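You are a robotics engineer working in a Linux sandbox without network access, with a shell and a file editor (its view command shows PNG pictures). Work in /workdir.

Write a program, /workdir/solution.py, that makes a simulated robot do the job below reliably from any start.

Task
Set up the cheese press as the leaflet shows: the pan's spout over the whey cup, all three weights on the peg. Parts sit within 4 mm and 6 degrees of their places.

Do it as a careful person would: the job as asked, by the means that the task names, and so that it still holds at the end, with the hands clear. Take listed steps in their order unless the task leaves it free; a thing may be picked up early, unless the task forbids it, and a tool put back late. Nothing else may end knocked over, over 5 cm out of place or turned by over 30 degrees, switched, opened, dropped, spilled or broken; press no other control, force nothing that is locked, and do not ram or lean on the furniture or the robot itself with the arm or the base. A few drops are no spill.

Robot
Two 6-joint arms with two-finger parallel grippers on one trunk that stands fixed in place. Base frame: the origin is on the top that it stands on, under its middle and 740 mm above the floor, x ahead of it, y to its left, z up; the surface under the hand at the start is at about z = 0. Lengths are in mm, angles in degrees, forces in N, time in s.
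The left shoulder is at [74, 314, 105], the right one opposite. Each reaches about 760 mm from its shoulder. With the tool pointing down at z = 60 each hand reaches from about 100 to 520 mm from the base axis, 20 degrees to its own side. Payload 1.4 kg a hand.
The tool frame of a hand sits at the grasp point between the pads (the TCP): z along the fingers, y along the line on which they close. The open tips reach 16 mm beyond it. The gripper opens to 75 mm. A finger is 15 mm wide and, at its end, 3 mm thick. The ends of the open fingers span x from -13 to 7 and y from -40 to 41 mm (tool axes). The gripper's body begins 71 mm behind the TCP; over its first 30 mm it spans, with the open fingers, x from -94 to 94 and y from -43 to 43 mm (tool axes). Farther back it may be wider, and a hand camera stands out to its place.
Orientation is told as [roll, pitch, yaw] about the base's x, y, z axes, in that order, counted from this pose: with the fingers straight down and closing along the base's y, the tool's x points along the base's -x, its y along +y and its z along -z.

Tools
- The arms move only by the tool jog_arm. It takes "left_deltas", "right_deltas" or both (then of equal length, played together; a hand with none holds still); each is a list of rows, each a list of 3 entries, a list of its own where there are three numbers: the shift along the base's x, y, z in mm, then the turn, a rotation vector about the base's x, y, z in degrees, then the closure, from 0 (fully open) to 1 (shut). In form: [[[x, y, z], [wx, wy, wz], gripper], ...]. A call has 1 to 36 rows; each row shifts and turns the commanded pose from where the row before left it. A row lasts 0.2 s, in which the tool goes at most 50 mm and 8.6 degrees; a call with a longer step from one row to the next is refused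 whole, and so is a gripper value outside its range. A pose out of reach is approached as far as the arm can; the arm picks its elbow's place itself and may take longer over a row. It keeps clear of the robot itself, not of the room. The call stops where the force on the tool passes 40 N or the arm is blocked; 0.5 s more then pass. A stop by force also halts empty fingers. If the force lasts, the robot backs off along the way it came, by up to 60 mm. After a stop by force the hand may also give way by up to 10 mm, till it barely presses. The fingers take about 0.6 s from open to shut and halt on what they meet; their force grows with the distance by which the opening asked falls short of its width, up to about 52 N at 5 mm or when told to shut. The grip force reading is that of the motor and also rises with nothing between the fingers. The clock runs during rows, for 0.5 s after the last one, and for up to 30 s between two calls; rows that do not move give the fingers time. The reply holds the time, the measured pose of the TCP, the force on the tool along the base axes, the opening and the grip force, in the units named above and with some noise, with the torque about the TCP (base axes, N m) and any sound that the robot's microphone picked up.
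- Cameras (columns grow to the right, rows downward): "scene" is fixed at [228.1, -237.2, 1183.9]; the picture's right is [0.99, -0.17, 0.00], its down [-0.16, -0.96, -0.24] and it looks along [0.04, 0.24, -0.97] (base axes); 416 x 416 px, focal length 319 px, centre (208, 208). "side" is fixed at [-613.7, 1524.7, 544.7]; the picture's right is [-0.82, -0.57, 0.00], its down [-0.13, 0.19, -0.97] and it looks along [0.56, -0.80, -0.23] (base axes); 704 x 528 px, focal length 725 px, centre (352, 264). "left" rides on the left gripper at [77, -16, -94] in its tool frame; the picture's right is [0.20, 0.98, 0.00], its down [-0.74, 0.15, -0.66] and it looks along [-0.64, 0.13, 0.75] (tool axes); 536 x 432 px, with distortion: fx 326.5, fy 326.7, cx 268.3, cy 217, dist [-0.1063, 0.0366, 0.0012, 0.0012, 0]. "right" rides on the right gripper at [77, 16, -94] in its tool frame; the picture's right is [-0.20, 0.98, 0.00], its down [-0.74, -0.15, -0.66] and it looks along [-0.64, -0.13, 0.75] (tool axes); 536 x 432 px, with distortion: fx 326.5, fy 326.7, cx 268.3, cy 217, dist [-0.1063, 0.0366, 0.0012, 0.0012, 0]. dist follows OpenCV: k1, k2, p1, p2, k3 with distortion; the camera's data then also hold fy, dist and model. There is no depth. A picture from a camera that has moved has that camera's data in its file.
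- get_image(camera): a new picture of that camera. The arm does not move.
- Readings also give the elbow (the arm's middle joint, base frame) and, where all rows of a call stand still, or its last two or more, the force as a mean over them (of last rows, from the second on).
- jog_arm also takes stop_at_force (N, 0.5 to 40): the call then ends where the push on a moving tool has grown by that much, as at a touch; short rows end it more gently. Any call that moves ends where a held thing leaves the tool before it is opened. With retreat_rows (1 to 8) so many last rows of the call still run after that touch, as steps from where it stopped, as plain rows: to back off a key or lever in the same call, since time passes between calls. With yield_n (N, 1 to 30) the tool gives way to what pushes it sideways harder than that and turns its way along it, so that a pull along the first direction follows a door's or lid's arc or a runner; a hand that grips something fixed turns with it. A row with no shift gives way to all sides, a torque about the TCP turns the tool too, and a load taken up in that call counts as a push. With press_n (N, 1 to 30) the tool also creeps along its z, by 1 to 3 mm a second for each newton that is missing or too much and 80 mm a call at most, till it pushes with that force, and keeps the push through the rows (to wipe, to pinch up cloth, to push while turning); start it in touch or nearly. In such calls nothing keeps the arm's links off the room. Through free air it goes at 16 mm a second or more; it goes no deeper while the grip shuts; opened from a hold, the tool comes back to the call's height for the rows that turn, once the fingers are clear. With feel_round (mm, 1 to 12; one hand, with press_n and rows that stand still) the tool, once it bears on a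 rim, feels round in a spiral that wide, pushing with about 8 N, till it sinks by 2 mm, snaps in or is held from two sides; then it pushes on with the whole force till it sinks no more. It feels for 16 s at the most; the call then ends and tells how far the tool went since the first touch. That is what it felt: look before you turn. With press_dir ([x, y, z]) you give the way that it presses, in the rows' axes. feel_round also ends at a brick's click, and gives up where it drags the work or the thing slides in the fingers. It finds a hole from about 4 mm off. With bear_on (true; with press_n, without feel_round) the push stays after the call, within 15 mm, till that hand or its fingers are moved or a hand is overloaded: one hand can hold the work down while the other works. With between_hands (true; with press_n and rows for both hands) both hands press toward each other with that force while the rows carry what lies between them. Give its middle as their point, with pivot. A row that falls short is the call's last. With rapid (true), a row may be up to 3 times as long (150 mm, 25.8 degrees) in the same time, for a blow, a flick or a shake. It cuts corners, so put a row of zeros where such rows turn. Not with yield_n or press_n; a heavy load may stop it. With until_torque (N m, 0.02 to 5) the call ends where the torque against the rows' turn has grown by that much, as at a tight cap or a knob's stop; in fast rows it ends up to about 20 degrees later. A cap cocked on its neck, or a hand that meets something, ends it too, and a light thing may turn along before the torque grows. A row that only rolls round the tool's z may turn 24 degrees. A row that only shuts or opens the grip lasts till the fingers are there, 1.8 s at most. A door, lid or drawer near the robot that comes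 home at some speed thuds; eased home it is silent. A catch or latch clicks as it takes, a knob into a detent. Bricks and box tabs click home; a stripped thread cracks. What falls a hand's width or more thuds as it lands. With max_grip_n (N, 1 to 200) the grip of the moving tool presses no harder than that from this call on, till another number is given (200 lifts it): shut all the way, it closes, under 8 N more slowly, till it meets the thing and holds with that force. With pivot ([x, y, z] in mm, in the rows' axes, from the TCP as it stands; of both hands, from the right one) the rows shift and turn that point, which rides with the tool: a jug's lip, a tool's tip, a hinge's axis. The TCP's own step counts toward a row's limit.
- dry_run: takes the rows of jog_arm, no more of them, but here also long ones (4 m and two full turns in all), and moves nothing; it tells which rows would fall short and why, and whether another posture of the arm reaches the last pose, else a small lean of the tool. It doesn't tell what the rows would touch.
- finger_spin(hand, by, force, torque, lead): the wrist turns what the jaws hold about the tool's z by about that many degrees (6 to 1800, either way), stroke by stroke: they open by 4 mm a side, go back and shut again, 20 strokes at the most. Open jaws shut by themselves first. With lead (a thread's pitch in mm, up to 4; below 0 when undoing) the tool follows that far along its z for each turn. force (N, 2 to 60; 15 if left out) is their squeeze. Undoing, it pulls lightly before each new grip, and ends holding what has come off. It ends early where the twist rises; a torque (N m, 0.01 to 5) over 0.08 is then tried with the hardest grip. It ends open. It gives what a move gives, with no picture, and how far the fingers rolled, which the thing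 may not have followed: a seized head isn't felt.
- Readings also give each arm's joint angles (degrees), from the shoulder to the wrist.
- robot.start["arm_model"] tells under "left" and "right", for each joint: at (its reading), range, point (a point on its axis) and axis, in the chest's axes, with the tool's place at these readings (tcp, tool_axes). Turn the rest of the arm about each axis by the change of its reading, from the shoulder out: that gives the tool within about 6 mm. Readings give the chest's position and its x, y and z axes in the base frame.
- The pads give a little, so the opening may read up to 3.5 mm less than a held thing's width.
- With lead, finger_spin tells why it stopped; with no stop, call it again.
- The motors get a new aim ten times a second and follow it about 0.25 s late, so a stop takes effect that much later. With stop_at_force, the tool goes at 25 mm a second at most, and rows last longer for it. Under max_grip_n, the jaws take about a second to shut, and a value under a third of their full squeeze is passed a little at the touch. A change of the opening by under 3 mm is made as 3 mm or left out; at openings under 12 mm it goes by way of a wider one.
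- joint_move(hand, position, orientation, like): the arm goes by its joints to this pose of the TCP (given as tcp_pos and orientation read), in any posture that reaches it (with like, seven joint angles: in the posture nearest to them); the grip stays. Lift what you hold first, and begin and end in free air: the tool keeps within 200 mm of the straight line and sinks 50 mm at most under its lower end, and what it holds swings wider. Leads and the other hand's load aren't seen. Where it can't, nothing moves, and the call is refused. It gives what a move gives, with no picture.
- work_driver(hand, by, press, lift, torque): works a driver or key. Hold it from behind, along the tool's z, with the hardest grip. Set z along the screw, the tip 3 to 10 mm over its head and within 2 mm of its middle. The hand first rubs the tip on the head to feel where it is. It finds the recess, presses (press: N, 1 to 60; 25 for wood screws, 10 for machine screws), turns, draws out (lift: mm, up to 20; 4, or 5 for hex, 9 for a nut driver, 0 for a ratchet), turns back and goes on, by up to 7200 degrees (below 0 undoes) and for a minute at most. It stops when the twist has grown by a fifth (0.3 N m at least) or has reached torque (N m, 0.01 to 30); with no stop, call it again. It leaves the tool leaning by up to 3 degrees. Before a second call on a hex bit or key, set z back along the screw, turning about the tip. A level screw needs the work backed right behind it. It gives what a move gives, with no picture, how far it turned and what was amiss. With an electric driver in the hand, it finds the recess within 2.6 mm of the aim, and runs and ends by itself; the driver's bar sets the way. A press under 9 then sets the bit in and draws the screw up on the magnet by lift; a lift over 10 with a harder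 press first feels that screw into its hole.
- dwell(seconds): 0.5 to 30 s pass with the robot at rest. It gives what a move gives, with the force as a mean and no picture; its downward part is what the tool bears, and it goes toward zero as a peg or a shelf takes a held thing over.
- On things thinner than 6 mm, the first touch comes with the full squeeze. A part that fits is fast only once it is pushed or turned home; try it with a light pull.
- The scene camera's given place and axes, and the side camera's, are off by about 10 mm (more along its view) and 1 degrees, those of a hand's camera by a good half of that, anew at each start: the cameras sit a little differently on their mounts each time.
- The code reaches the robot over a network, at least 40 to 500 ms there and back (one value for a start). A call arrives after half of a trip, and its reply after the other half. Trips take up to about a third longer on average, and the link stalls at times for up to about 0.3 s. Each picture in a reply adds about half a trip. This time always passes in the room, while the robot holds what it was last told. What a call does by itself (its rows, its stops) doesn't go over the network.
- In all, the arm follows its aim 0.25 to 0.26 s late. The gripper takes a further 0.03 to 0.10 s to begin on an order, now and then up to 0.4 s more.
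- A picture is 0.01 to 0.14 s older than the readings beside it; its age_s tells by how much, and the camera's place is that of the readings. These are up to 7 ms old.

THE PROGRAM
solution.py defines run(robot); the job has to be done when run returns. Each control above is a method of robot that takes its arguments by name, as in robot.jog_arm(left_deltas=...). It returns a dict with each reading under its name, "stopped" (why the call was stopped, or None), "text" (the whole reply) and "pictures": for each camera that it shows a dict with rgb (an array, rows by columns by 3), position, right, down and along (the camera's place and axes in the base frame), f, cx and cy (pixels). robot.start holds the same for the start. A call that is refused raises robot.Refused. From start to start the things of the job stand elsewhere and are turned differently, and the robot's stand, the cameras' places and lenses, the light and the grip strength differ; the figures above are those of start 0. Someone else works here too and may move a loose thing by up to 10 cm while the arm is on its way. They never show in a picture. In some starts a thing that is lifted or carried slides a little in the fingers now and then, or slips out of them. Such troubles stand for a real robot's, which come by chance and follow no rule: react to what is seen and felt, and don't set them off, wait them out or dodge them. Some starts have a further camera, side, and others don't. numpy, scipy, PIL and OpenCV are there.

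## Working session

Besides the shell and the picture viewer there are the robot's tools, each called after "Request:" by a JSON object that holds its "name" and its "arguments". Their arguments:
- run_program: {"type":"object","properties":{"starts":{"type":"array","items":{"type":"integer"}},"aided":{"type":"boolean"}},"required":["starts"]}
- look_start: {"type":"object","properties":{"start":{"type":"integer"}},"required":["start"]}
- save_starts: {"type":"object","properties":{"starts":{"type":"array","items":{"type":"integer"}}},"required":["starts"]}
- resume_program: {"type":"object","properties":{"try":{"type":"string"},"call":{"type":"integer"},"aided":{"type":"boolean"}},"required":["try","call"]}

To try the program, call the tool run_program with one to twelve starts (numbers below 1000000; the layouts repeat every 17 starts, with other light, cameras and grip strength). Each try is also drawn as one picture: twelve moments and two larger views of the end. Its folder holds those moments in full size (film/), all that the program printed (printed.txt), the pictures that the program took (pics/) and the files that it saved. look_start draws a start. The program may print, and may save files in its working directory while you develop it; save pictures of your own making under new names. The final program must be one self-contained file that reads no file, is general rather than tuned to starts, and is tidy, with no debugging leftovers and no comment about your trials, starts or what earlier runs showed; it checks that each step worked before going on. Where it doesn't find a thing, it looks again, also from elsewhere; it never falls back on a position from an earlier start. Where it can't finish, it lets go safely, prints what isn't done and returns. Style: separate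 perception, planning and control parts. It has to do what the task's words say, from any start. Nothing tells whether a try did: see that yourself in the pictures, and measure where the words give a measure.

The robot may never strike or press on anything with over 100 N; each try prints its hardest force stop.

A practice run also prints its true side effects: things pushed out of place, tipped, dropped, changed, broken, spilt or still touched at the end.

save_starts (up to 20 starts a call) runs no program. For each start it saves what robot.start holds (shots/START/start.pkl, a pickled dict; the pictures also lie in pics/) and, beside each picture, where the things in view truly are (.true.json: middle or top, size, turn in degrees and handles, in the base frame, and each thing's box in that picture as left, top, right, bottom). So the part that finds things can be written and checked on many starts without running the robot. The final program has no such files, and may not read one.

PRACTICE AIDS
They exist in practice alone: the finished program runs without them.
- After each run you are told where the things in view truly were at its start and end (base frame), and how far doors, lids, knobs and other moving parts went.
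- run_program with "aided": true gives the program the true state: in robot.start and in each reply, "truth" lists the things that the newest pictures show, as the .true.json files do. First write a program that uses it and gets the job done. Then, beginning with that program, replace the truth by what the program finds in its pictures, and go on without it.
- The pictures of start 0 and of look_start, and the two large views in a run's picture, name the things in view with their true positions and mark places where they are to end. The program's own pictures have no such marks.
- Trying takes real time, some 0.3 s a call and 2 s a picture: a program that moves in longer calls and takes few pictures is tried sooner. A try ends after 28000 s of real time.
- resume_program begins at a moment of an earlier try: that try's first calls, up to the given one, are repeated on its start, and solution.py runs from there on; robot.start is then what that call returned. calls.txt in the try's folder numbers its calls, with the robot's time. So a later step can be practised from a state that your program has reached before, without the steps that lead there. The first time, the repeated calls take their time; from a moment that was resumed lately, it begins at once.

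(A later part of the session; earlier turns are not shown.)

```bash
cd /workdir && cat src/3_robot.py src/4_picture.py src/5_belief.py
```

```text
# ======================================================================================
# The robot's build
# ======================================================================================

JOINT_AXES = 'zyyyxz'
JOINT_ORIGINS = ((0, 0, 0), (20, 0, 0), (0, 0, 264), (-60, 0, 245), (0, 0, 74), (0, 0, 0))
JOINT_ZERO = np.array([0, 0, 0, 0, 90, 0])
JOINT_LOW = np.array([-148, -88, 28, -88, 20, -118])
JOINT_HIGH = np.array([148, 118, 175, 88, 160, 118])
TCP = np.array([44.1, 0, 166.3])
LINK_MASSES = ((1, (0, 0, 132), 1.47), (2, (-50, 0, 120), .98), (3, (0, 0, 55), .47),
               (4, (0, 0, 35), .4), (5, (5, 0, 90), .6))
FINGERS_DOWN = turn('y', 180)
OPENING = 75
FINGER_FRONT = 7.3
FINGER_SECTIONS = ((13.5, -3.8, 2.7), (.7, -15.3, 4.9), (-13.9, -29, 7.4), (-32, -50, 14.9),
                   (-51, -88, 22.7), (-68, -88, 22.7))


class Kinematics:
    """One arm as drawn. Side is 1 for the left and -1 for the right."""

    def __init__(self, side):
        self.side = side
        self.shoulder = np.array([60., 300 * side, 105])
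        self.signs = np.array([-side, 1, 1, 1, -side, -side])

    def links(self, joints):
        """The frames of the six links and of the tool."""
        angles, pose, out = self.signs * (joints - JOINT_ZERO), frame(self.shoulder), []
        for i, (axis, origin) in enumerate(zip(JOINT_AXES, JOINT_ORIGINS)):
            pose = pose @ frame(origin) @ turn(axis, angles[..., i])
            out.append(pose)
        return out + [pose @ frame(TCP)]

    def tool(self, joints):
        return self.links(joints)[-1]

    def solve(self, tool):
        """Joint angles for tool poses, elbow up; NaN where the arm is too short."""
        wrist = tool[..., :3, 3] - tool[..., :3, :3] @ TCP - self.shoulder
        swing = bearing(wrist)
        axes = turn('z', -swing) @ tool
        pitch = np.arctan2(axes[..., 0, 2], axes[..., 2, 2])
        pitch = np.where(pitch < -1, pitch + 2 * np.pi, pitch)
        out = np.hypot(wrist[..., 0], wrist[..., 1]) - 20 - 74 * np.sin(pitch)
        up = wrist[..., 2] - 74 * np.cos(pitch)
        upper, fore = 264, np.hypot(60, 245)
        cosine = (out ** 2 + up ** 2 - upper ** 2 - fore ** 2) / (2 * upper * fore)
        bend = np.arccos(np.where(np.abs(cosine) > .995, np.nan, cosine))
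        lift = np.arctan2(out, up) - np.arctan2(fore * np.sin(bend), upper + fore * np.cos(bend))
        elbow = bend + np.arctan2(60, 245)
        angles = [swing * DEG, lift, elbow, pitch - lift - elbow,
                  -np.arcsin(np.clip(axes[..., 1, 2], -1, 1)), np.arctan2(axes[..., 1, 0], axes[..., 1, 1])]
        return np.stack(angles, -1) / DEG * self.signs + JOINT_ZERO

    def screws(self, joints):
        """The twist of the tool, told at the base's origin, for one degree of each joint."""
        links = self.links(joints)
        columns = [adjoint(link)[:, 3 + 'xyz'.index(axis)] for link, axis in zip(links, JOINT_AXES)]
        return np.array(columns).T * self.signs

    def torques(self, joints, masses):
        """Torque of gravity (N m) on the joints from masses (link, place, kg)."""
        links, screws, out = self.links(joints), self.screws(joints), np.zeros(6)
        for link, place, mass in masses:
            x, y, _ = carry(links[link], np.array([place], float))[0]
            rise = screws[2] / DEG + screws[3] * y - screws[4] * x
            out[:link + 1] -= rise[:link + 1] * mass * 9.81e-3
        return out


def finger_point(side, width, x, thickness, z):
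    return x, side * (width / 2 + thickness), z


def finger_outline(width):
    """The edges of both fingers that the hand's own camera sees against the room."""
    chains = (((FINGER_FRONT, 0, 13), (FINGER_FRONT, 2.7, 13), (FINGER_FRONT, 7.4, -13.9),
               (FINGER_FRONT, 22.7, -51), (FINGER_FRONT, 22.7, -58)),
              ((-3.8, 0, 13), (-15.3, 0, .7), (-34, 1.3, -19.5)))
    return Shape([], lines=[(finger_point(side, width, *a), finger_point(side, width, *b))
                            for side in (-1, 1) for chain in chains for a, b in zip(chain, chain[1:])])


@lru_cache(64)
def gripper_solids(width):
    """The gripper in the tool frame, as far as it hides things."""
    solids = [Box((-12, 10), (-64, 64), (-72, -58)), Box((-90, -68), (-64, 64), (-72, -58)),
              Box((-90, 10), (-43, 43), (-101, -71)), Tube(32, -200, -101, x=-44)]
    for side in (-1, 1):
        for sections in (FINGER_SECTIONS[:3], FINGER_SECTIONS[2:]):
            solids.append(Hull([finger_point(side, width, x, t, z) for z, back, thickness in sections
                                for x in (back, FINGER_FRONT) for t in (0, thickness)]))
    return solids


@lru_cache(64)
def finger_balls(width):
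    """Balls that fill both fingers, in the tool frame."""
    levels, backs, thicknesses = np.array(FINGER_SECTIONS[::-1]).T
    balls = []
    for z in (13, 8, 2, -5, -13, -22, -33, -45, -58):
        radius, back = np.interp(z, levels, thicknesses) / 2, np.interp(z, levels, backs)
        count = int((FINGER_FRONT - back) / max(6, 2 * radius)) + 2
        for x in np.linspace(back + radius / 2, FINGER_FRONT - radius / 2, count):
            balls += [(*finger_point(side, width, x, radius, z), radius) for side in (-1, 1)]
    return np.array(balls)


def palm_balls(camera):
    """Balls that fill the gripper's body, its camera and the camera's stalk, in the tool frame."""
    housing = camera[:3, 3] - 10 * camera[:3, 2]
    body = np.c_[mesh((-76, -52, -28, -4), (-29, 0, 29), (-88,)), np.full(12, 18)]
    return np.r_[rod((-1, -56, -68), (-1, 56, -68), 11), rod((-79, -56, -68), (-79, 56, -68), 11), body,
                 rod((-44, 0, -115), (-44, 0, -185), 36), [(*housing, 21)], rod(housing, (-10, 0, -125), 13)]


FINGER_BALLS = len(finger_balls(0))
LINK_BALLS = ((1, rod((0, 0, 50), (0, 0, 264), 45)), (2, rod((-50, 0, 50), (-60, 0, 245), 42)),
              (3, rod((0, 0, 10), (0, 0, 74), 42)))
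LINK_SOLIDS = ((1, Tube(45, -45, 305)), (2, Tube(45, -20, 285, x=-55)), (3, Tube(42, -35, 110)))


# ======================================================================================
# Perception: fitting an outline to one picture
# ======================================================================================

WAYS = 8
EDGE_CONTRAST = 5.
SLACKS = (1, 2, 4, 8)
Fit = namedtuple('Fit', 'pose information quality points')


class Picture:
    """One picture, with its lens and maps of its edges."""

    def __init__(self, data):
        self.image = cv2.GaussianBlur(np.asarray(data['rgb'], np.float32), (0, 0), .7)
        self.size = np.array(self.image.shape[1::-1])
        self.focal = np.array([data['f'], data.get('fy', data['f'])], float)
        self.centre = np.array([data['cx'], data['cy']], float)
        self.lens = np.array(data.get('dist', np.zeros(5)), float)
        axes = np.array([data['right'], data['down'], data['along']]).T
        self.told_pose = frame(data['position'], Rotation.from_matrix(axes).as_matrix())
        self.free = np.ones(self.image.shape[:2], np.float32)
        self.maps = {}

    def project(self, points):
        depth = np.maximum(points[..., 2], 1)
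        x, y = points[..., 0] / depth, points[..., 1] / depth
        square = np.minimum(x * x + y * y, 2)
        k1, k2, p1, p2, k3 = self.lens
        radial = 1 + square * (k1 + square * (k2 + square * k3))
        return np.stack([x * radial + 2 * p1 * x * y + p2 * (square + 2 * x * x),
                         y * radial + 2 * p2 * x * y + p1 * (square + 2 * y * y)], -1) * self.focal + self.centre

    def normals(self, points, directions):
        """The pixels of edge points and the unit normals of their edges."""
        pixels = self.project(points)
        along = self.project(points + .1 * directions) - pixels
        return pixels, along[..., ::-1] * (1, -1) / (norm(along, axis=-1, keepdims=True) + 1e-12)

    def holds(self, pixels, border=3):
        return ((pixels > border) & (pixels < self.size - 1 - border)).all(-1)

    def mask(self, solids, eye):
        """Blanks what the solids hide; eye is the camera's pose in their frame."""
        pixels = mesh(range(2, self.size[1], 4), range(2, self.size[0], 4))[:, ::-1]
        matrix = np.array([[self.focal[0], 0, self.centre[0]], [0, self.focal[1], self.centre[1]], [0, 0, 1]])
        rays = cv2.undistortPoints(pixels[:, None].copy(), matrix, self.lens)[:, 0]
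        far = carry(eye, np.c_[rays, np.ones(len(rays))] * 400)
        hidden = np.any([solid.blocks(eye[:3, 3], far, 1.5) for solid in solids], axis=0)
        coarse = 1 - hidden.reshape(len(range(2, self.size[1], 4)), -1).astype(np.float32)
        self.free, self.maps = cv2.resize(coarse, tuple(self.size)), {}

    def edge_maps(self, slack):
        """For each way of a normal, how much edge lies within the slack, less what is usual there."""
        if not self.maps:
            dx, dy = (cv2.Scharr(self.image, cv2.CV_32F, *order) / 32 for order in ((1, 0), (0, 1)))
            a, b, c = (dx * dx).mean(2), (dx * dy).mean(2), (dy * dy).mean(2)
            power = (a + c) / 2 + np.hypot((a - c) / 2, b)
            way = np.arctan2(2 * b, a - c) / 2
            x, y = np.meshgrid(*(np.arange(n, dtype=np.float32) for n in self.size))
            beside = [cv2.remap(power, x + s * np.cos(way), y + s * np.sin(way), cv2.INTER_LINEAR) for s in (-1, 1)]
            strength = (power >= np.maximum(*beside)) * power / (power + EDGE_CONTRAST ** 2) * self.free
            self.maps[0] = [strength * np.cos(way - np.float32(i * np.pi / WAYS)) ** 16 for i in range(WAYS)]
        if slack not in self.maps:
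            disc = cv2.getStructuringElement(cv2.MORPH_ELLIPSE, (max(3, slack + 1),) * 2)
            near = [cv2.GaussianBlur(cv2.dilate(m, disc), (0, 0), .3 + .45 * slack) for m in self.maps[0]]
            self.maps[slack] = np.array([m - cv2.blur(m, (12 + 5 * slack | 1,) * 2) for m in near])
        return self.maps[slack]

    def edge_score(self, pixels, normals, slack):
        """How well each set of edge points lies on edges of the picture."""
        way = np.rint(np.arctan2(normals[..., 1], normals[..., 0]) * WAYS / np.pi).astype(int) % WAYS
        x, y = np.moveaxis(np.clip(np.rint(pixels), 0, self.size - 1).astype(int), -1, 0)
        return (self.edge_maps(slack)[way, y, x] * self.holds(pixels, 0)).mean(-1)

    def nearest_edges(self, pixels, normals, reach):
        """The distance to the edge along each normal, and how clear that edge is (0 to 1)."""
        steps = np.arange(-reach - 1, reach + 1.1, .5)
        at = pixels[:, None] + steps[:, None] * normals[:, None]
        left, middle, right = (cv2.remap(self.image, (at + aside * normals[:, None, ::-1] * (1, -1)).astype(np.float32),
                                         None, cv2.INTER_CUBIC, borderMode=cv2.BORDER_REPLICATE) for aside in (-1, 0, 1))
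        profile = (left + middle + right) / 3
        slope = np.sqrt(((profile[:, 2:] - profile[:, :-2]) ** 2).mean(2))
        square = np.maximum(slope ** 2 - ((left - right)[:, 1:-1] ** 2).mean(2), 0)[:, 1:-1]
        before, here, after, steps = slope[:, :-2], slope[:, 1:-1], slope[:, 2:], steps[2:-2]
        merit = ((here >= before) & (here > after)) * square ** .25 * np.exp(-(steps / reach) ** 2)
        best = np.arange(len(pixels)), merit.argmax(1)
        before, here, after = before[best], here[best], after[best]
        offset = steps[best[1]] + .25 * (before - after) / np.minimum(before - 2 * here + after, -1e-6)
        clear = (merit[best] > 0) * square[best] / (here ** 2 + (.7 * EDGE_CONTRAST) ** 2)
        return np.where(clear > 0, offset, 0), clear


def hidden(eye, points, blockers):
    """Which points the blockers (pose, solids, growth) hide from the eye."""
    out = np.zeros(len(points), bool)
    ends = points + (eye - points) / norm(eye - points, axis=1, keepdims=True)
    for pose, solids, grow in blockers:
        back = inverse(pose)
        local_eye, local = carry(back, eye[None])[0], carry(back, ends)
        for solid in solids:
            out |= solid.blocks(local_eye, local, grow)
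    return out


class Tracker:
    """Fits one shape to one picture. All poses, also the blockers', are told from the camera."""

    def __init__(self, picture, shape, blockers=()):
        self.picture, self.shape, self.blockers = picture, shape, list(blockers)

    def visible(self, pose):
        """The visible edge points and their directions, in the shape's frame."""
        pixel = max(norm(carry(pose, self.shape.middle[None])), 100) / self.picture.focal[0]
        step = np.clip(self.shape.reach / 10, 2 * pixel, 4 * pixel)
        points, directions = self.shape.outline(inverse(pose)[:3, 3], step)
        seen = carry(pose, points)
        keep = self.picture.holds(self.picture.project(seen)) & (seen[:, 2] > 20)
        keep[keep] = ~hidden(np.zeros(3), seen[keep], [(pose, self.shape.solids, -.3)] + self.blockers)
        return points[keep], directions[keep]

    def linearise(self, pose, points, directions):
        """Pixels, normals, and how far each point moves along its normal for a twist of the shape."""
        pixels, normals = self.picture.normals(carry(pose, points), directions @ pose[:3, :3].T)
        moved = self.picture.project(carry(pose @ from_twist(.01 * np.eye(6)), points))
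        return pixels, normals, ((moved - pixels) * normals).sum(-1).T / .01

    def search(self, pose, doubt, random):
        """The pose within the doubt (a covariance) at which most edges match, coarse to fine."""
        points, directions = self.visible(pose)
        if len(points) < 10:
            return pose
        some = np.unique(np.linspace(0, len(points) - 1, 160).astype(int))
        points, directions = points[some], directions[some]
        _, normals, rates = self.linearise(pose, points, directions)
        root = np.linalg.cholesky(doubt + 1e-8 * np.eye(6))
        _, spread, turned = np.linalg.svd(rates @ root / np.sqrt(len(points)), full_matrices=False)
        if spread[0] < .6:
            return pose
        basis = root @ turned.T
        start = next((s for s in SLACKS if np.prod(np.maximum(2 * spread / s, 1)) < 250), SLACKS[-1])
        best, width = np.zeros((1, 6)), np.where(spread > start / 3, 1.4, 0)
        for slack in [start] + [s for s in SLACKS[::-1] if s <= start] + [1]:
            count = 1500 if len(best) == 1 else 500
            tries = np.r_[best, best[np.arange(count) % len(best)] + width * random.normal(size=(count, 6))]
            pixels = self.picture.project(carry(pose @ from_twist(tries @ basis.T), points))
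            score = self.picture.edge_score(pixels, normals, slack) - .003 * (tries ** 2).sum(1)
            best = tries[np.argsort(-score)[:4 + 3 * slack]]
            width = np.minimum(.45 * slack / (spread + 1e-9), .6)
        return pose @ from_twist(basis @ best[0])

    def refine(self, pose, expected, doubt):
        """Robust least squares on the nearest edges, held to the expected pose by its doubt."""
        prior = np.linalg.inv(doubt + 1e-8 * np.eye(6))
        for round_, reach in enumerate((3, 2.5, 2, 1.5, 1.5)):
            if round_ in (0, 2):
                points, directions = self.visible(pose)
                if len(points) < 10:
                    return Fit(expected, np.zeros((6, 6)), 0, len(points))
            pixels, normals, rates = self.linearise(pose, points, directions)
            offset, clear = self.picture.nearest_edges(pixels, normals, reach)
            weight = clear / (1 + (offset / (.45 * reach)) ** 2) ** 2
            information = rates.T @ (rates * weight[:, None]) / .7 ** 2
            pull = rates.T @ (weight * offset) / .7 ** 2 - prior @ to_twist(inverse(expected) @ pose)
            pose = pose @ from_twist(np.linalg.solve(information + prior, pull))
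        return Fit(pose, information, np.mean(clear / (1 + (offset / .9) ** 4)), len(points))

    def fit(self, expected, doubt, random):
        return self.refine(self.search(expected, doubt, random), expected, doubt)


# ======================================================================================
# Perception: one filter for the errors of arms and cameras and for the poses of the parts
# ======================================================================================

JOINT_OFFSET = 2.5
JOINT_DRIFT = np.array([.12, .12, .12, .2, .2, .2])
JOINT_GIVE = np.array([0, .15, .15, .5, .4, .4])


def variance(*sigmas):
    return np.diag(np.square(np.hstack(sigmas).astype(float)))


class Belief:
    """The joint covariance of all members; each member keeps its own estimate."""

    def __init__(self):
        self.doubt, self.members = np.zeros((0, 0)), []

    def enrol(self, member, doubt):
        member.span = slice(len(self.doubt), len(self.doubt) + len(doubt))
        self.doubt = np.pad(self.doubt, (0, len(doubt)))
        self.doubt[member.span, member.span] = doubt
        self.members.append(member)

    def fade(self, span, kept, fresh):
        """Keeps a share of what is known of some states and adds fresh doubt."""
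        self.doubt[span] *= kept
        self.doubt[:, span] *= kept
        self.doubt[span, span] += fresh

    def relative(self, thing, viewer):
        """The pose of a thing from a viewer, and the rates of its own twist by the states."""
        pose, count = thing.pose(), len(self.doubt)
        return inverse(viewer.pose()) @ pose, adjoint(inverse(pose)) @ (thing.rates(count) - viewer.rates(count))

    def expect(self, thing, viewer, noise):
        pose, rates = self.relative(thing, viewer)
        return pose, rates @ self.doubt @ rates.T + noise

    def absorb(self, thing, viewer, fit, noise):
        """Iterated update from a fit that was made under the doubt that expect() gave."""
        done = np.zeros(len(self.doubt))
        for _ in range(3):
            pose, rates = self.relative(thing, viewer)
            shared = self.doubt @ rates.T
            total = rates @ shared + noise
            step = shared @ np.linalg.solve(total, to_twist(inverse(pose) @ fit.pose) + rates @ done) - done
            for member in self.members:
                member.nudge(step[member.span])
            done += step
        self.doubt -= shared @ fit.information @ np.linalg.solve(np.eye(6) + total @ fit.information, shared.T)
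        self.doubt = (self.doubt + self.doubt.T) / 2


class Body:
    """Something with a pose on a parent: a camera, a part, a piece of furniture."""

    def __init__(self, belief, parent, local, doubt):
        self.belief, self.parent, self.local = belief, parent, local
        belief.enrol(self, doubt)

    def pose(self):
        return self.parent.pose() @ self.local if self.parent else self.local

    def rates(self, count):
        out = self.parent.rates(count) if self.parent else np.zeros((6, count))
        out[:, self.span] += adjoint(self.pose())
        return out

    def nudge(self, twist):
        self.local = self.local @ from_twist(twist)

    def put(self, parent, pose, doubt):
        """Starts afresh from this pose in the base frame, riding on the parent."""
        self.parent, self.local = parent, inverse(parent.pose()) @ pose if parent else pose
        self.belief.fade(self.span, 0, doubt)

    def loosen(self, doubt):
        self.belief.fade(self.span, 1, doubt)


class Limb:
    """Where an arm truly is: its readings plus offsets, a wandering rest, and give under load."""

    def __init__(self, belief, side, tool, camera):
        self.belief, self.kinematics = belief, Kinematics(side)
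        self.readings, self.width, self.load = self.kinematics.solve(tool), OPENING, ()
        self.errors = np.array([np.zeros(6), np.zeros(6), JOINT_GIVE])
        belief.enrol(self, variance([JOINT_OFFSET] * 6, JOINT_DRIFT, .7 * JOINT_GIVE))
        self.told_mount = inverse(tool) @ camera
        self.camera = Body(belief, self, self.told_mount, variance([5.5] * 3, [.55] * 3))
        self.cached = None

    def torques(self, joints):
        return self.kinematics.torques(joints, LINK_MASSES + self.load)

    def error(self, joints):
        return self.errors[0] + self.errors[1] + self.errors[2] * self.torques(joints)

    def joints(self):
        return self.readings + self.error(self.readings)

    def pose(self):
        if self.cached is None:
            self.cached = self.kinematics.tool(self.joints())
        return self.cached

    def rates(self, count):
        screws, out = self.kinematics.screws(self.joints()), np.zeros((6, count))
        out[:, self.span] = np.c_[screws, screws, screws * self.torques(self.readings)]
        return out

    def nudge(self, step):
        self.errors, self.cached = self.errors + step.reshape(3, 6), None

    def read(self, tool):
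        """Takes a new reading of the tool's pose."""
        readings = self.kinematics.solve(tool)
        kept = np.exp(-norm(readings - self.readings) / 60)
        self.belief.fade(slice(self.span.start + 6, self.span.start + 12), kept, (1 - kept ** 2) * variance(JOINT_DRIFT))
        self.errors[1] *= kept
        self.readings, self.cached = readings, None

    def blockers(self):
        links = self.kinematics.links(self.joints())
        return [(links[-1], gripper_solids(self.width), 1.5)] + [(links[i], [s], 0) for i, s in LINK_SOLIDS]
```

```bash
cd /workdir && cat src/6_sight.py src/7_planning.py
```

```text
# ======================================================================================
# Perception: finding parts and keeping track of them
# ======================================================================================

FIT_NOISE = variance([.25] * 3, [.15] * 3)
GOOD_FIT = .4
TABLE_AREA = ((110, 530), (-620, 700))
# Ramps, from 0 at the first value to 1 at the second, of brightness, warmth and greenness.
COLOURS = {'wood': [(0, 70, 105), (1, .25, .42)],
           'blue': [(1, -.05, -.25)],
           'steel': [(0, 45, 75), (1, .45, .3), (1, -.25, -.1)],
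           'pale': [(0, 80, 120), (1, .5, .38), (1, -.25, -.1)],
           'curd': [(0, 70, 110), (1, .55, .42), (2, .025, .06)],
           'iron': [(0, 170, 110), (1, .5, .3), (1, -.35, -.2)],
           'dark': [(0, 160, 110)]}


def colour_score(picture, poses, spots):
    """How well the colours suit a part at each pose (told from the camera); unseen spots are undecided."""
    score = 1
    for colour, points in spots.items():
        points = carry(poses, points)
        pixels = picture.project(points)
        x, y = np.moveaxis(np.clip(np.rint(pixels), 0, picture.size - 1).astype(int), -1, 0)
        red, green, blue = np.moveaxis(picture.image[y, x], -1, 0)
        bright = np.maximum(np.maximum(red, green), blue)
        values = bright, (red - blue) / (bright + 10), (green - (red + blue) / 2) / (bright + 10)
        suits = np.prod([np.clip((values[i] - zero) / (one - zero), 0, 1) for i, zero, one in COLOURS[colour]], axis=0)
        seen = picture.holds(pixels, 0) * picture.free[y, x] * (points[..., 2] > 20)
        score = score * (seen * suits + (1 - seen) * .45).mean(-1)
    return score ** (1 / len(spots))


def scan(picture, camera, kind, places):
    """The places at which an upright part is likely, as poses, best first."""
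    if not len(places):
        return []
    view = inverse(camera)
    colour = colour_score(picture, view @ frame(places), kind.spots)
    pixel = np.median(norm(places - camera[:3, 3], axis=1)) / picture.focal[0]
    slack = min(SLACKS, key=lambda s: abs(s * pixel - 5))

    def edge_score(at, points, directions):
        some = np.unique(np.linspace(0, len(points) - 1, 110).astype(int))
        seen = carry(view, at[:, None] + points[some])
        normals = picture.normals(seen[len(seen) // 2], directions[some] @ view[:3, :3].T)[1]
        return picture.edge_score(picture.project(seen), normals, slack)

    def outline(shape, eye):
        points, directions = shape.outline(eye, max(3 * pixel, 4))
        keep = ~hidden(eye, points, [(np.eye(4), shape.solids, -.3)])
        return points[keep], directions[keep]

    core = Shape(kind.shape.solids[:4], *([edge for edge in edges if edge.x == edge.y == 0]
                                          for edges in (kind.shape.rims, kind.shape.walls)))
    score, yaw = np.zeros(len(places)), np.zeros(len(places))
    cells = np.unique(places[:, :2] // (30 * pixel + 10), axis=0, return_inverse=True)[1].ravel()
    for cell in range(cells.max() + 1):
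        at = places[cells == cell]
        score[cells == cell] = edge_score(at, *outline(core, camera[:3, 3] - at.mean(0)))
    if kind is RACK:
        tree, merit, yaws = KDTree(places), np.r_[score + .2 * colour, 0], np.arange(0, 360, 1.5)
        rows = carry(turn('z', yaws), np.outer(SOCKETS, (1, 0, 0)))
        keep = np.argsort(-merit[:-1])[:1200]
        places, colour = places[keep], colour[keep]
        scores = merit[tree.query(places[:, None] + rows[:, None], distance_upper_bound=3)[1]].sum(2)
        score, yaw = scores.max(0), yaws[scores.argmax(0)]
    elif kind.period:
        keep = np.argsort(-score - colour)[:400]
        places, colour, yaws = places[keep], colour[keep], np.arange(0, kind.period, 4)
        points, directions = outline(kind.shape, np.array([0, 0, 2000.]))
        scores = np.array([edge_score(places, carry(t, points), carry(t, directions)) for t in turn('z', yaws)])
        score, yaw = scores.max(0), yaws[scores.argmax(0)]
    found = []
    for i in np.argsort(-score - .4 * colour)[:600]:
        if all(norm(places[i] - pose[:3, 3]) > 16 for pose in found):
            found.append(frame(places[i]) @ turn('z', yaw[i]))
    return found


class Thing(Body):
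    """A part in the room."""

    def __init__(self, belief, kind):
        super().__init__(belief, None, np.eye(4), np.zeros((6, 6)))
        self.kind, self.shape, self.located = kind, kind.shape, False


def resting_doubt(kind, across, yaw):
    """A part lies on the table or on a board, or aslant on a board's edge."""
    if kind is BASE:
        return variance(across, across, .1, .03, .03, yaw)
    if kind is RACK:
        return variance(across, across, .5, .3, .3, yaw)
    slant = min(6., 250 / kind.shape.reach)
    return variance(across, across, 3, slant, slant, yaw if kind.period else .1)


class World:
    """All that is known of the robot and the parts."""

    def __init__(self, start):
        self.belief, self.random = Belief(), np.random.default_rng(0)
        told = {name: Picture(start['pictures'][name]).told_pose for name in ('scene', 'left', 'right')}
        self.limbs = {hand: Limb(self.belief, side, read_tool(start, hand), told[hand])
                      for hand, side in (('left', 1), ('right', -1))}
        self.cameras = {hand: limb.camera for hand, limb in self.limbs.items()}
        self.cameras['scene'] = Body(self.belief, None, told['scene'], variance(7, 7, 13, .7, .7, .7))
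        self.table = Body(self.belief, None, np.eye(4), np.zeros((6, 6)))
        self.things, self.bare_places = [], np.zeros((0, 3))

    def add(self, kind):
        self.things.append(Thing(self.belief, kind))
        return self.things[-1]

    def located(self):
        return [thing for thing in self.things if thing.located]

    def other(self, limb):
        return next(other for other in self.limbs.values() if other is not limb)

    def held_by(self, limb):
        return next((thing for thing in self.located() if thing.parent is limb), None)

    def take(self, limb, thing, grasp):
        """The thing now rides in the hand, about as the grasp had it."""
        thing.put(limb, limb.pose() @ inverse(grasp), np.zeros((6, 6)))
        self.let_slide(thing, 1.5)
        limb.load = ((5, tuple(TCP + carry(thing.local, thing.shape.middle[None] * (0, 0, .6))[0]), thing.kind.mass),)

    def let_slide(self, thing, amount):
        """Allows for a slide and a swivel between the pads."""
        about_pads = adjoint(inverse(thing.local))
        thing.loosen(amount ** 2 * about_pads @ variance(1, .4, 1, .8, 1.6, .8) @ about_pads.T)

    def leave(self, thing, parent):
        """The thing now stands where the hand left it."""
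        thing.parent.load = ()
        thing.put(parent, thing.pose(), variance(1.5, 1.5, 2, 1.5, 1.5, 1.5))
        if parent:
            parent.loosen(variance(.5, .5, .02, .01, .01, .2))

    def develop(self, name, data):
        """A picture from the named camera, with the hand's own gripper blanked."""
        picture = Picture(data)
        picture.camera, picture.limb = self.cameras[name], self.limbs.get(name)
        if picture.limb:
            picture.limb.read(picture.told_pose @ inverse(picture.limb.told_mount))
            picture.mask(gripper_solids(picture.limb.width), picture.camera.local)
        return picture

    def blockers(self, viewer, thing=None):
        """All that can hide the thing from a camera, but for the viewer's own arm."""
        blockers = [(other.pose(), other.shape.solids, 0) for other in self.located() if other is not thing]
        return blockers + [blocker for limb in self.limbs.values() if limb is not viewer for blocker in limb.blockers()]

    def tracker(self, picture, thing):
        blockers = self.blockers(picture.limb, thing) + (picture.limb.blockers()[:1] if picture.limb else [])
        view = inverse(picture.camera.pose())
        return Tracker(picture, thing.shape, [(view @ pose, solids, grow) for pose, solids, grow in blockers])

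    def share_seen(self, limb, tool, points):
        """The share of the points that the hand's camera would see from a tool pose."""
        camera = tool @ limb.camera.local
        seen = carry(inverse(camera), points)
        framed = (np.abs(seen[:, :2]) < seen[:, 2:] * (.75, .6)).all(1)
        blockers = self.blockers(limb) + [(tool, gripper_solids(limb.width), 3)]
        return np.mean(framed & ~hidden(camera[:3, 3], points, blockers))

    def calibrate(self, picture):
        """Finds the hand camera's true place from the open fingers. Returns whether they were seen."""
        limb, free = picture.limb, picture.free
        picture.free, picture.maps = np.ones_like(free), {}
        expected, doubt = self.belief.expect(limb, picture.camera, FIT_NOISE)
        fit = Tracker(picture, finger_outline(limb.width)).fit(expected, doubt, self.random)
        if fit.quality > .65:
            self.belief.absorb(limb, picture.camera, fit, FIT_NOISE)
        picture.mask(gripper_solids(limb.width), picture.camera.local)
        return fit.quality > .65

    def try_fit(self, picture, thing):
        expected, doubt = self.belief.expect(thing, picture.camera, FIT_NOISE)
        return self.tracker(picture, thing).fit(expected, doubt, self.random)

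    def measure(self, picture, thing, least=25):
        """Fits a thing near where it is believed to be, and learns from it if the fit is good."""
        if len(self.tracker(picture, thing).visible(inverse(picture.camera.pose()) @ thing.pose())[0]) < least:
            return False
        fit = self.try_fit(picture, thing)
        good = fit.quality > GOOD_FIT and fit.points >= least
        if good:
            self.belief.absorb(thing, picture.camera, fit, FIT_NOISE)
        return good

    def observe(self, picture, wanted, landmarks=True):
        """Measures the wanted things and any others near by, surest first. Returns those that were seen."""
        view, order = inverse(picture.camera.pose()), []
        for thing in self.located():
            middle = carry(view @ thing.pose(), thing.shape.middle[None])[0]
            near = middle[2] > 30 and norm(middle) < 480 and (np.abs(middle[:2]) < middle[2] + thing.shape.reach).all()
            if thing in wanted or landmarks and near and thing.kind is not RACK:
                order.append((thing.kind is not BASE, -np.prod(thing.shape.half[:2]) / norm(middle) ** 2, thing))
        order.sort(key=lambda entry: entry[:2])
        return [thing for *_, thing in order if self.measure(picture, thing, 25 if thing in wanted else 50)]

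    def note_bare_table(self, picture):
        """Notes where the table between the arms is bare."""
        places = mesh(range(130, 470, 15), range(-200, 260, 15), [0])
        poses = inverse(picture.camera.pose()) @ frame(places)
        self.bare_places = places[colour_score(picture, poses, {'pale': ring(10, 0, 6)}) > .9]

    def vacant(self, picture, thing, poses):
        """The poses at which the thing would show where no other thing is known to show."""
        eye, points = picture.camera.pose()[:3, 3], carry(poses, next(iter(thing.kind.spots.values()))[::2])
        rays = points.reshape(-1, 3) - eye
        beyond = eye + rays * (1 + 30 / norm(rays, axis=1, keepdims=True))
        others = [(other.pose(), other.shape.solids, 1) for other in self.located() if other is not thing]
        return hidden(eye, beyond, others).reshape(points.shape[:-1]).mean(-1) < .55

    def find(self, picture, thing, area):
        """Searches an area for a thing, wherever it was thought to be. Returns whether it is there."""
        camera, kind, best = picture.camera.pose(), thing.kind, (0,)
        places = mesh(*(np.arange(low, high, 4) for low, high in area), [kind.rest])
        places = places[colour_score(picture, inverse(camera) @ frame(places), kind.spots) > .6]
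        for pose in scan(picture, camera, kind, places[self.vacant(picture, thing, frame(places))])[:6]:
            thing.put(None, pose, resting_doubt(kind, 5, 3))
            fit = self.try_fit(picture, thing)
            colour = colour_score(picture, fit.pose, kind.spots)
            merit = fit.quality * colour * (fit.points >= 20)
            if merit > best[0] and self.vacant(picture, thing, camera @ fit.pose):
                best = merit, pose, fit
        thing.located = best[0] > (.3 if kind is RACK else .36)
        if thing.located:
            _, pose, fit = best
            thing.put(None, pose, resting_doubt(kind, 60, 20))
            expected, doubt = self.belief.expect(thing, picture.camera, FIT_NOISE)
            fit = self.tracker(picture, thing).refine(fit.pose, expected, doubt)
            self.belief.absorb(thing, picture.camera, fit, FIT_NOISE)
        return thing.located


def read_tool(reply, hand):
    axes = Rotation.from_euler('xyz', reply[hand + '_orientation'], degrees=True).as_matrix()
    return frame(reply[hand + '_tcp_pos'], axes) @ FINGERS_DOWN


# ======================================================================================
# Planning: grasps, viewpoints and routes, all in the arms' true joint angles
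# ======================================================================================

BOARD = 8
FAR = 60
APPROACH = 65
RETREAT = 45
HOVER = 11
LEAFLET = Shape([Hull([(x, y, z) for x, z in ((508, 0), (760, 0), (640, 270), (760, 270)) for y in (-300, 300)])])
BASIN = Shape([Box((497, 760), (-660, -180), (0, 90))])
POLE = Shape([Tube(50, 0, 900)])
COLUMNS = [Shape([Tube(50, 0, 150, x=60, y=y), Box((20, 100), (y - 105, y + 105), (0, 20))]) for y in (300, -300)]


class Trouble(Exception):
    """A step can't go on as it was planned."""


def carry_balls(poses, balls):
    centres = carry(poses, balls[:, :3])
    return np.concatenate([centres, np.broadcast_to(balls[:, 3:], centres.shape[:-1] + (1,))], -1)


def shape_gap(shape, pose, balls):
    """The least distance of each set of balls from a shape, up to FAR."""
    local = carry(inverse(pose), balls[..., :3])
    beyond = np.maximum(np.abs(local - shape.middle) - shape.half, 0)
    near = (beyond ** 2).sum(-1) < (FAR + balls[..., 3]) ** 2
    gaps = np.full(near.shape, float(FAR))
    gaps[near] = shape.distance(local[near]) - balls[..., 3][near]
    return gaps.min(-1)


def arm_balls(limb, joints, width):
    """The balls of the gripper (fingers first) and those of the links, at each of the joint angles."""
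    links = limb.kinematics.links(joints)
    gripper = carry_balls(links[-1], np.r_[finger_balls(width), palm_balls(limb.camera.local)])
    return gripper, np.concatenate([carry_balls(links[i], balls) for i, balls in LINK_BALLS], -2), links


class Space:
    """The room as one arm finds it: with its load, with or without the other arm."""

    def __init__(self, world, limb, width=None, ignore=(), loaded=True, other_at=None, extra=()):
        self.limb, self.solve = limb, limb.kinematics.solve
        self.width = limb.width if width is None else width
        self.held = world.held_by(limb) if loaded else None
        self.obstacles = [(shape, np.eye(4)) for shape in (LEAFLET, BASIN, POLE)] + list(extra)
        self.obstacles += [(thing.shape, thing.pose()) for thing in world.located()
                           if thing not in ignore and thing.parent is not limb]
        self.others = None
        if other_at is not None:
            other = world.other(limb)
            gripper, links, _ = arm_balls(other, np.reshape(other_at, (-1, 6)), other.width)
            self.others = np.concatenate([gripper[:, ::3], links], 1).reshape(-1, 4)

    def leeway(self, joints):
        """How far the joints are from their stops."""
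        readings = joints - self.limb.errors[0]
        return np.nan_to_num(np.minimum(readings - JOINT_LOW, JOINT_HIGH - readings).min(-1), nan=-99)

    def gaps(self, joints):
        """The least distance to each obstacle, at each of the joint angles."""
        hand, arm, links = arm_balls(self.limb, joints, self.width)
        lows = hand[..., 2] - hand[..., 3] - BOARD * (np.arange(hand.shape[1]) >= FINGER_BALLS)
        if self.held:
            load = carry_balls(links[-1] @ self.held.local, self.held.shape.balls())
            hand, lows = np.concatenate([hand, load], 1), np.c_[lows, load[..., 2] - load[..., 3]]
        whole = np.concatenate([hand, arm], 1)
        upper_arm = LINK_SOLIDS[0][1].distance(carry(inverse(links[1]), hand[..., :3])) - hand[..., 3]
        gaps = [lows.min(1), upper_arm.min(1)] + [shape_gap(column, np.eye(4), hand) for column in COLUMNS]
        gaps += [shape_gap(shape, pose, whole) for shape, pose in self.obstacles]
        if self.others is not None:
            distance, index = KDTree(self.others[:, :3]).query(whole[..., :3], distance_upper_bound=150)
            gaps.append((distance - np.r_[self.others[:, 3], 0][index] - whole[..., 3] - 15).min(1))
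        return np.minimum(np.array(gaps).T, FAR)

    def rate(self, stations, least=1.5, comfort=20):
        """How good each column of tool poses is for the arm; minus infinity where it won't do."""
        joints = self.solve(stations)
        leeway, value = self.leeway(joints).min(0), np.full(stations.shape[1], -np.inf)
        able = leeway > 3
        if able.any():
            joints = joints[:, able]
            gaps = np.min([self.gaps(station) for station in joints], axis=0)
            crowding = (np.maximum(1 - gaps / comfort, 0) ** 2).sum(1)
            twisting = ((joints[0, :, 4] - 90) / 70) ** 2 + (joints[0, :, 5] / 170) ** 2
            value[able] = np.where(gaps.min(1) > least, np.minimum(leeway[able], 10) / 10 - crowding - twisting, -np.inf)
        return value


def hand_pose(place, heading, lean):
    """The tool facing a heading, its fingers leaning forward from straight down."""
    return frame(place) @ turn('z', heading) @ turn('y', -np.asarray(lean)) @ FINGERS_DOWN


def beside_shoulder(limb, swing, radius, height, lean):
    """Joint angles for the hand facing away from its shoulder; swing counts outward."""
    swing = swing * limb.kinematics.side
    place = limb.kinematics.shoulder * (1, 1, 0) + (radius * np.cos(swing * DEG), radius * np.sin(swing * DEG), height)
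    return limb.kinematics.solve(hand_pose(place, swing, lean))


def grasps_of(kind, limb):
    """Tool poses in the part's frame, by manner of grip and by heading, and each manner's worth."""
    grip, fingers, palm = kind.grip, finger_balls(kind.grip.opening), palm_balls(limb.camera.local)
    grasps, worth = [], []
    for height, lean, aside in mesh(grip.heights, grip.leans, grip.aside):
        grasp = hand_pose((0, aside, height), 0, lean)
        way_in = turn('z', grip.headings[0] + 120) @ grasp @ shift(z=-np.array([0, 15, 30]))
        finger_gap, palm_gap = (shape_gap(kind.shape, np.eye(4), carry_balls(way_in, b)).min() for b in (fingers, palm))
        if finger_gap > 0 and palm_gap > 6:
            grasps.append(turn('z', grip.headings) @ grasp)
            worth.append(-.004 * lean - .002 * (height - grip.heights[0]) - max(1 - palm_gap / 14, 0))
    return np.array(grasps), np.array(worth)


def rate_picks(world, limb, thing, pose, grasps, lift):
    tools = pose @ grasps.reshape(-1, 4, 4)
    stations = np.array([tools, tools @ shift(z=-APPROACH / 2), tools @ shift(z=-APPROACH), shift(z=lift) @ tools])
    space = Space(world, limb, thing.kind.grip.opening, [thing], loaded=False)
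    return space.rate(stations).reshape(grasps.shape[:-2])


def rate_places(world, limb, thing, goal, grasps, entry):
    flat = grasps.reshape(-1, 4, 4)
    stations = np.array([goal @ flat, goal @ shift(z=entry / 2) @ flat, goal @ shift(z=entry + HOVER + 4) @ flat,
                         goal @ flat @ shift(z=-RETREAT)])
    space = Space(world, limb, release_width(thing.kind), [thing], loaded=False)
    return space.rate(stations).reshape(grasps.shape[:-2])


def release_width(kind):
    return min(kind.grip.width + 16, OPENING)


def pair_up(kind, picks, places):
    """The worth of each grasp at the pick, given the best way in which it can be put down."""
    if kind.period == 0:
        places = places.max(1, keepdims=True)
    elif kind.period == 180:
        places = np.maximum(places, np.roll(places, places.shape[1] // 2, 1))
    return picks + places


Move = namedtuple('Move', 'value limb grasp goal entry')


def plan_move(world, thing, lift, goal, entry, favour=None):
    """The best arm and grasp to take a thing to its goal, or to a stopover from which it gets there."""
    kind, pose, ways = thing.kind, thing.pose(), {}
    for limb in world.limbs.values():
        grasps, worth = grasps_of(kind, limb)
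        picks = rate_picks(world, limb, thing, pose, grasps, lift) + worth[:, None]
        if limb is favour:
            picks -= norm((pose @ grasps @ shift(z=-APPROACH) - limb.pose())[..., :3, :] * (60, 60, 60, 1), axis=(2, 3)) / 150 - .5
        ways[limb] = grasps, worth, picks, rate_places(world, limb, thing, goal, grasps, entry)

    def best_leg(places_by_limb, onward, goal, entry):
        moves = []
        for limb, places in places_by_limb.items():
            values = pair_up(kind, ways[limb][2], places)
            grasp = ways[limb][0][np.unravel_index(values.argmax(), values.shape)]
            moves.append(Move(min(values.max(), onward), limb, grasp, goal, entry))
        return max(moves, key=lambda move: move.value)

    best = best_leg({limb: way[3] for limb, way in ways.items()}, np.inf, goal, entry)
    if best.value > -1:
        return best
    takers = [limb for limb, way in ways.items() if np.isfinite(way[2]).any()]
    finishers = [limb for limb, way in ways.items() if np.isfinite(way[3]).any()]
    for stop in stopovers(world, thing) if takers and finishers else ():
        onward = max(pair_up(kind, rate_picks(world, limb, thing, stop, ways[limb][0], lift) + ways[limb][1][:, None],
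                             ways[limb][3]).max() for limb in finishers)
        if onward - 1.2 > best.value:
            move = best_leg({limb: rate_places(world, limb, thing, stop, ways[limb][0], BOARD) for limb in takers},
                            onward, stop, BOARD)
            best = max(best, move._replace(value=move.value - 1.2), key=lambda move: move.value)
    if not np.isfinite(best.value):
        raise Trouble(f'no grasp takes the {kind.name} to its place')
    return best


def stopovers(world, thing):
    """Poses on the bare table at which the thing can be set down to be gripped anew."""
    if thing.kind is POST:
        return []
    yaws = np.arange(0, thing.kind.period or 1, 45)
    poses = (frame(world.bare_places)[:, None] @ turn('z', yaws)).reshape(-1, 4, 4)
    balls = carry_balls(poses, thing.shape.balls())
    obstacles = [(other.shape, other.pose()) for other in world.located() if other is not thing]
    obstacles += [(shape, np.eye(4)) for shape in [LEAFLET, BASIN, POLE] + COLUMNS]
    room = np.min([shape_gap(shape, pose, balls) for shape, pose in obstacles], axis=0)
    off_table = KDTree(world.bare_places[:, :2]).query(balls[..., :2])[0].max(1)
    value, chosen = room - off_table - norm(poses[:, :2, 3] - (280, 0), axis=1) / 10, []
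    for i in np.argsort(-value)[:np.count_nonzero(room > 20)]:
        if room[i] > 20 and all(norm((poses[i] - pose) * (100, 100, 0, 1)) > 60 for pose in chosen):
            chosen.append(poses[i])
    return chosen[:6 + 2 * len(yaws)]


def plan_placing(world, thing, goal, entry):
    """The goal, turned as the part allows, that suits the arm that holds the thing."""
    turns = turn('z', np.arange(0, 360, thing.kind.period or 5))
    values = rate_places(world, thing.parent, thing, goal, turns @ inverse(thing.local), entry)
    if not np.isfinite(values.max()):
        raise Trouble(f'the {thing.kind.name} lies badly in the hand')
    return turns[values.argmax()]


def plan_view(world, limb, points, other_at, least=25, unlike=()):
    """Joint angles from which the hand's camera sees most of the points, unlike some earlier ones."""
    target, mount = points.mean(0), limb.camera.local
    radial = bearing(target - limb.kinematics.shoulder)
    heading, lean, distance = mesh(radial + np.arange(-75, 76, 15), range(-5, 66, 10), (190, 240, 300, 370, 450)).T
    tools = hand_pose((0, 0, 0), heading, lean)
    ahead = carry(mount, distance[:, None] * (0, -.3, .95))
    tools[:, :3, 3] = target - (tools[:, :3, :3] @ ahead[..., None])[..., 0]
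    space = Space(world, limb, other_at=other_at)
    value = .3 * space.rate(tools[None], least, least + 15) - distance / 450
    joints = space.solve(tools)
    for earlier in unlike:
        value += np.minimum(np.nan_to_num(norm(joints - earlier, axis=1)), 70) / 70
    value -= np.nan_to_num(norm(joints - limb.joints(), axis=1)) / 600
    able = np.argsort(-value)[:min(np.isfinite(value).sum(), 60)]
    if not len(able):
        raise Trouble('no viewpoint')
    seen = [world.share_seen(limb, tools[i], points) for i in able]
    return joints[able[np.argmax(value[able] + 2.5 * np.array(seen))]]


def plan_route(space, start, goal, random, wanted=28):
    """Joint angles through which straight joint moves lead from start to goal, keeping their distance."""
    tool, ends = space.limb.kinematics.tool, np.array([start, goal])
    end_places, end_gaps = tool(ends)[:, :3, 3], space.gaps(ends).min(1)
    slant = max(10, tilt(tool(ends) @ space.held.local).max() + 3) if space.held else 0

    def passable(joints, gap):
        tools = tool(joints)
        if space.held and tilt(tools @ space.held.local).max() > slant:
            return np.zeros(len(joints), bool)
        ramps = end_gaps - 1.5 + .3 * norm(tools[:, None, :3, 3] - end_places, axis=2)
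        return space.gaps(joints).min(1) > np.minimum(ramps.min(1), gap)

    def clear(a, b, gap):
        steps = np.linspace(a, b, int(norm(b - a) / 2) + 2)[1:]
        return passable(steps[::-4], gap).all() and passable(steps, gap).all()

    for gap, count in ((wanted, 0), (wanted, 300), (.6 * wanted, 500), (.3 * wanted, 900)):
        nodes = via_points(space, ends, count, random)
        nodes = np.r_[ends, nodes[passable(nodes, gap)][:70]] if len(nodes) else ends
        route = lazy_search(nodes, lambda a, b: clear(a, b, gap))
        if route:
            return np.array(route)
    raise Trouble('no route')


def via_points(space, ends, count, random):
    """Joint angles above and around the direct way, with the load upright."""
    kinematics = space.limb.kinematics
    share = np.clip(random.uniform(-.3, 1.3, (count, 1)), 0, 1)
    tools = kinematics.tool(ends[0] + share * (ends[1] - ends[0]))
    places, size = tools[:, :3, 3] - kinematics.shoulder, random.uniform(.1, 1, count)
    radial = bearing(places)
    moves = turn('z', radial) @ shift(*(size * random.uniform((-230, -110, -20), (70, 110, 220), (count, 3)).T))
    if space.held:
        grip = space.held.local
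        yaw = bearing((tools @ grip)[:, :3, 0]) + size * random.normal(0, 25, count)
        axes = turn('z', yaw) @ inverse(grip) if count else tools
    else:
        axes = turn('z', radial) @ turn('y', -size * random.uniform(-15, 45, count)) @ turn('z', -radial) @ tools
    joints = space.solve(frame(tools[:, :3, 3] + moves[:, :3, 3], axes[:, :3, :3]))
    return joints[space.leeway(joints) > 3]


def lazy_search(nodes, clear, patience=260):
    """The shortest way from node 0 to node 1; an edge is checked only when it is about to be used."""
    cost = norm((nodes[:, None] - nodes) * (1, 1, 1, .5, .4, .4), axis=2) + 12
    queue, routes = [(0, 0, 0, 0)], {}
    while queue and patience:
        _, spent, node, parent = heapq.heappop(queue)
        if node in routes:
            continue
        patience -= 1
        if node and not clear(nodes[parent], nodes[node]):
            continue
        routes[node] = routes.get(parent, []) + [nodes[node]]
        if node == 1:
            return routes[1]
        for other in set(range(len(nodes))) - set(routes):
            total = spent + cost[node, other]
            heapq.heappush(queue, (total + 1.4 * cost[other, 1] * (other != 1), total, other, node))
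    return None
```

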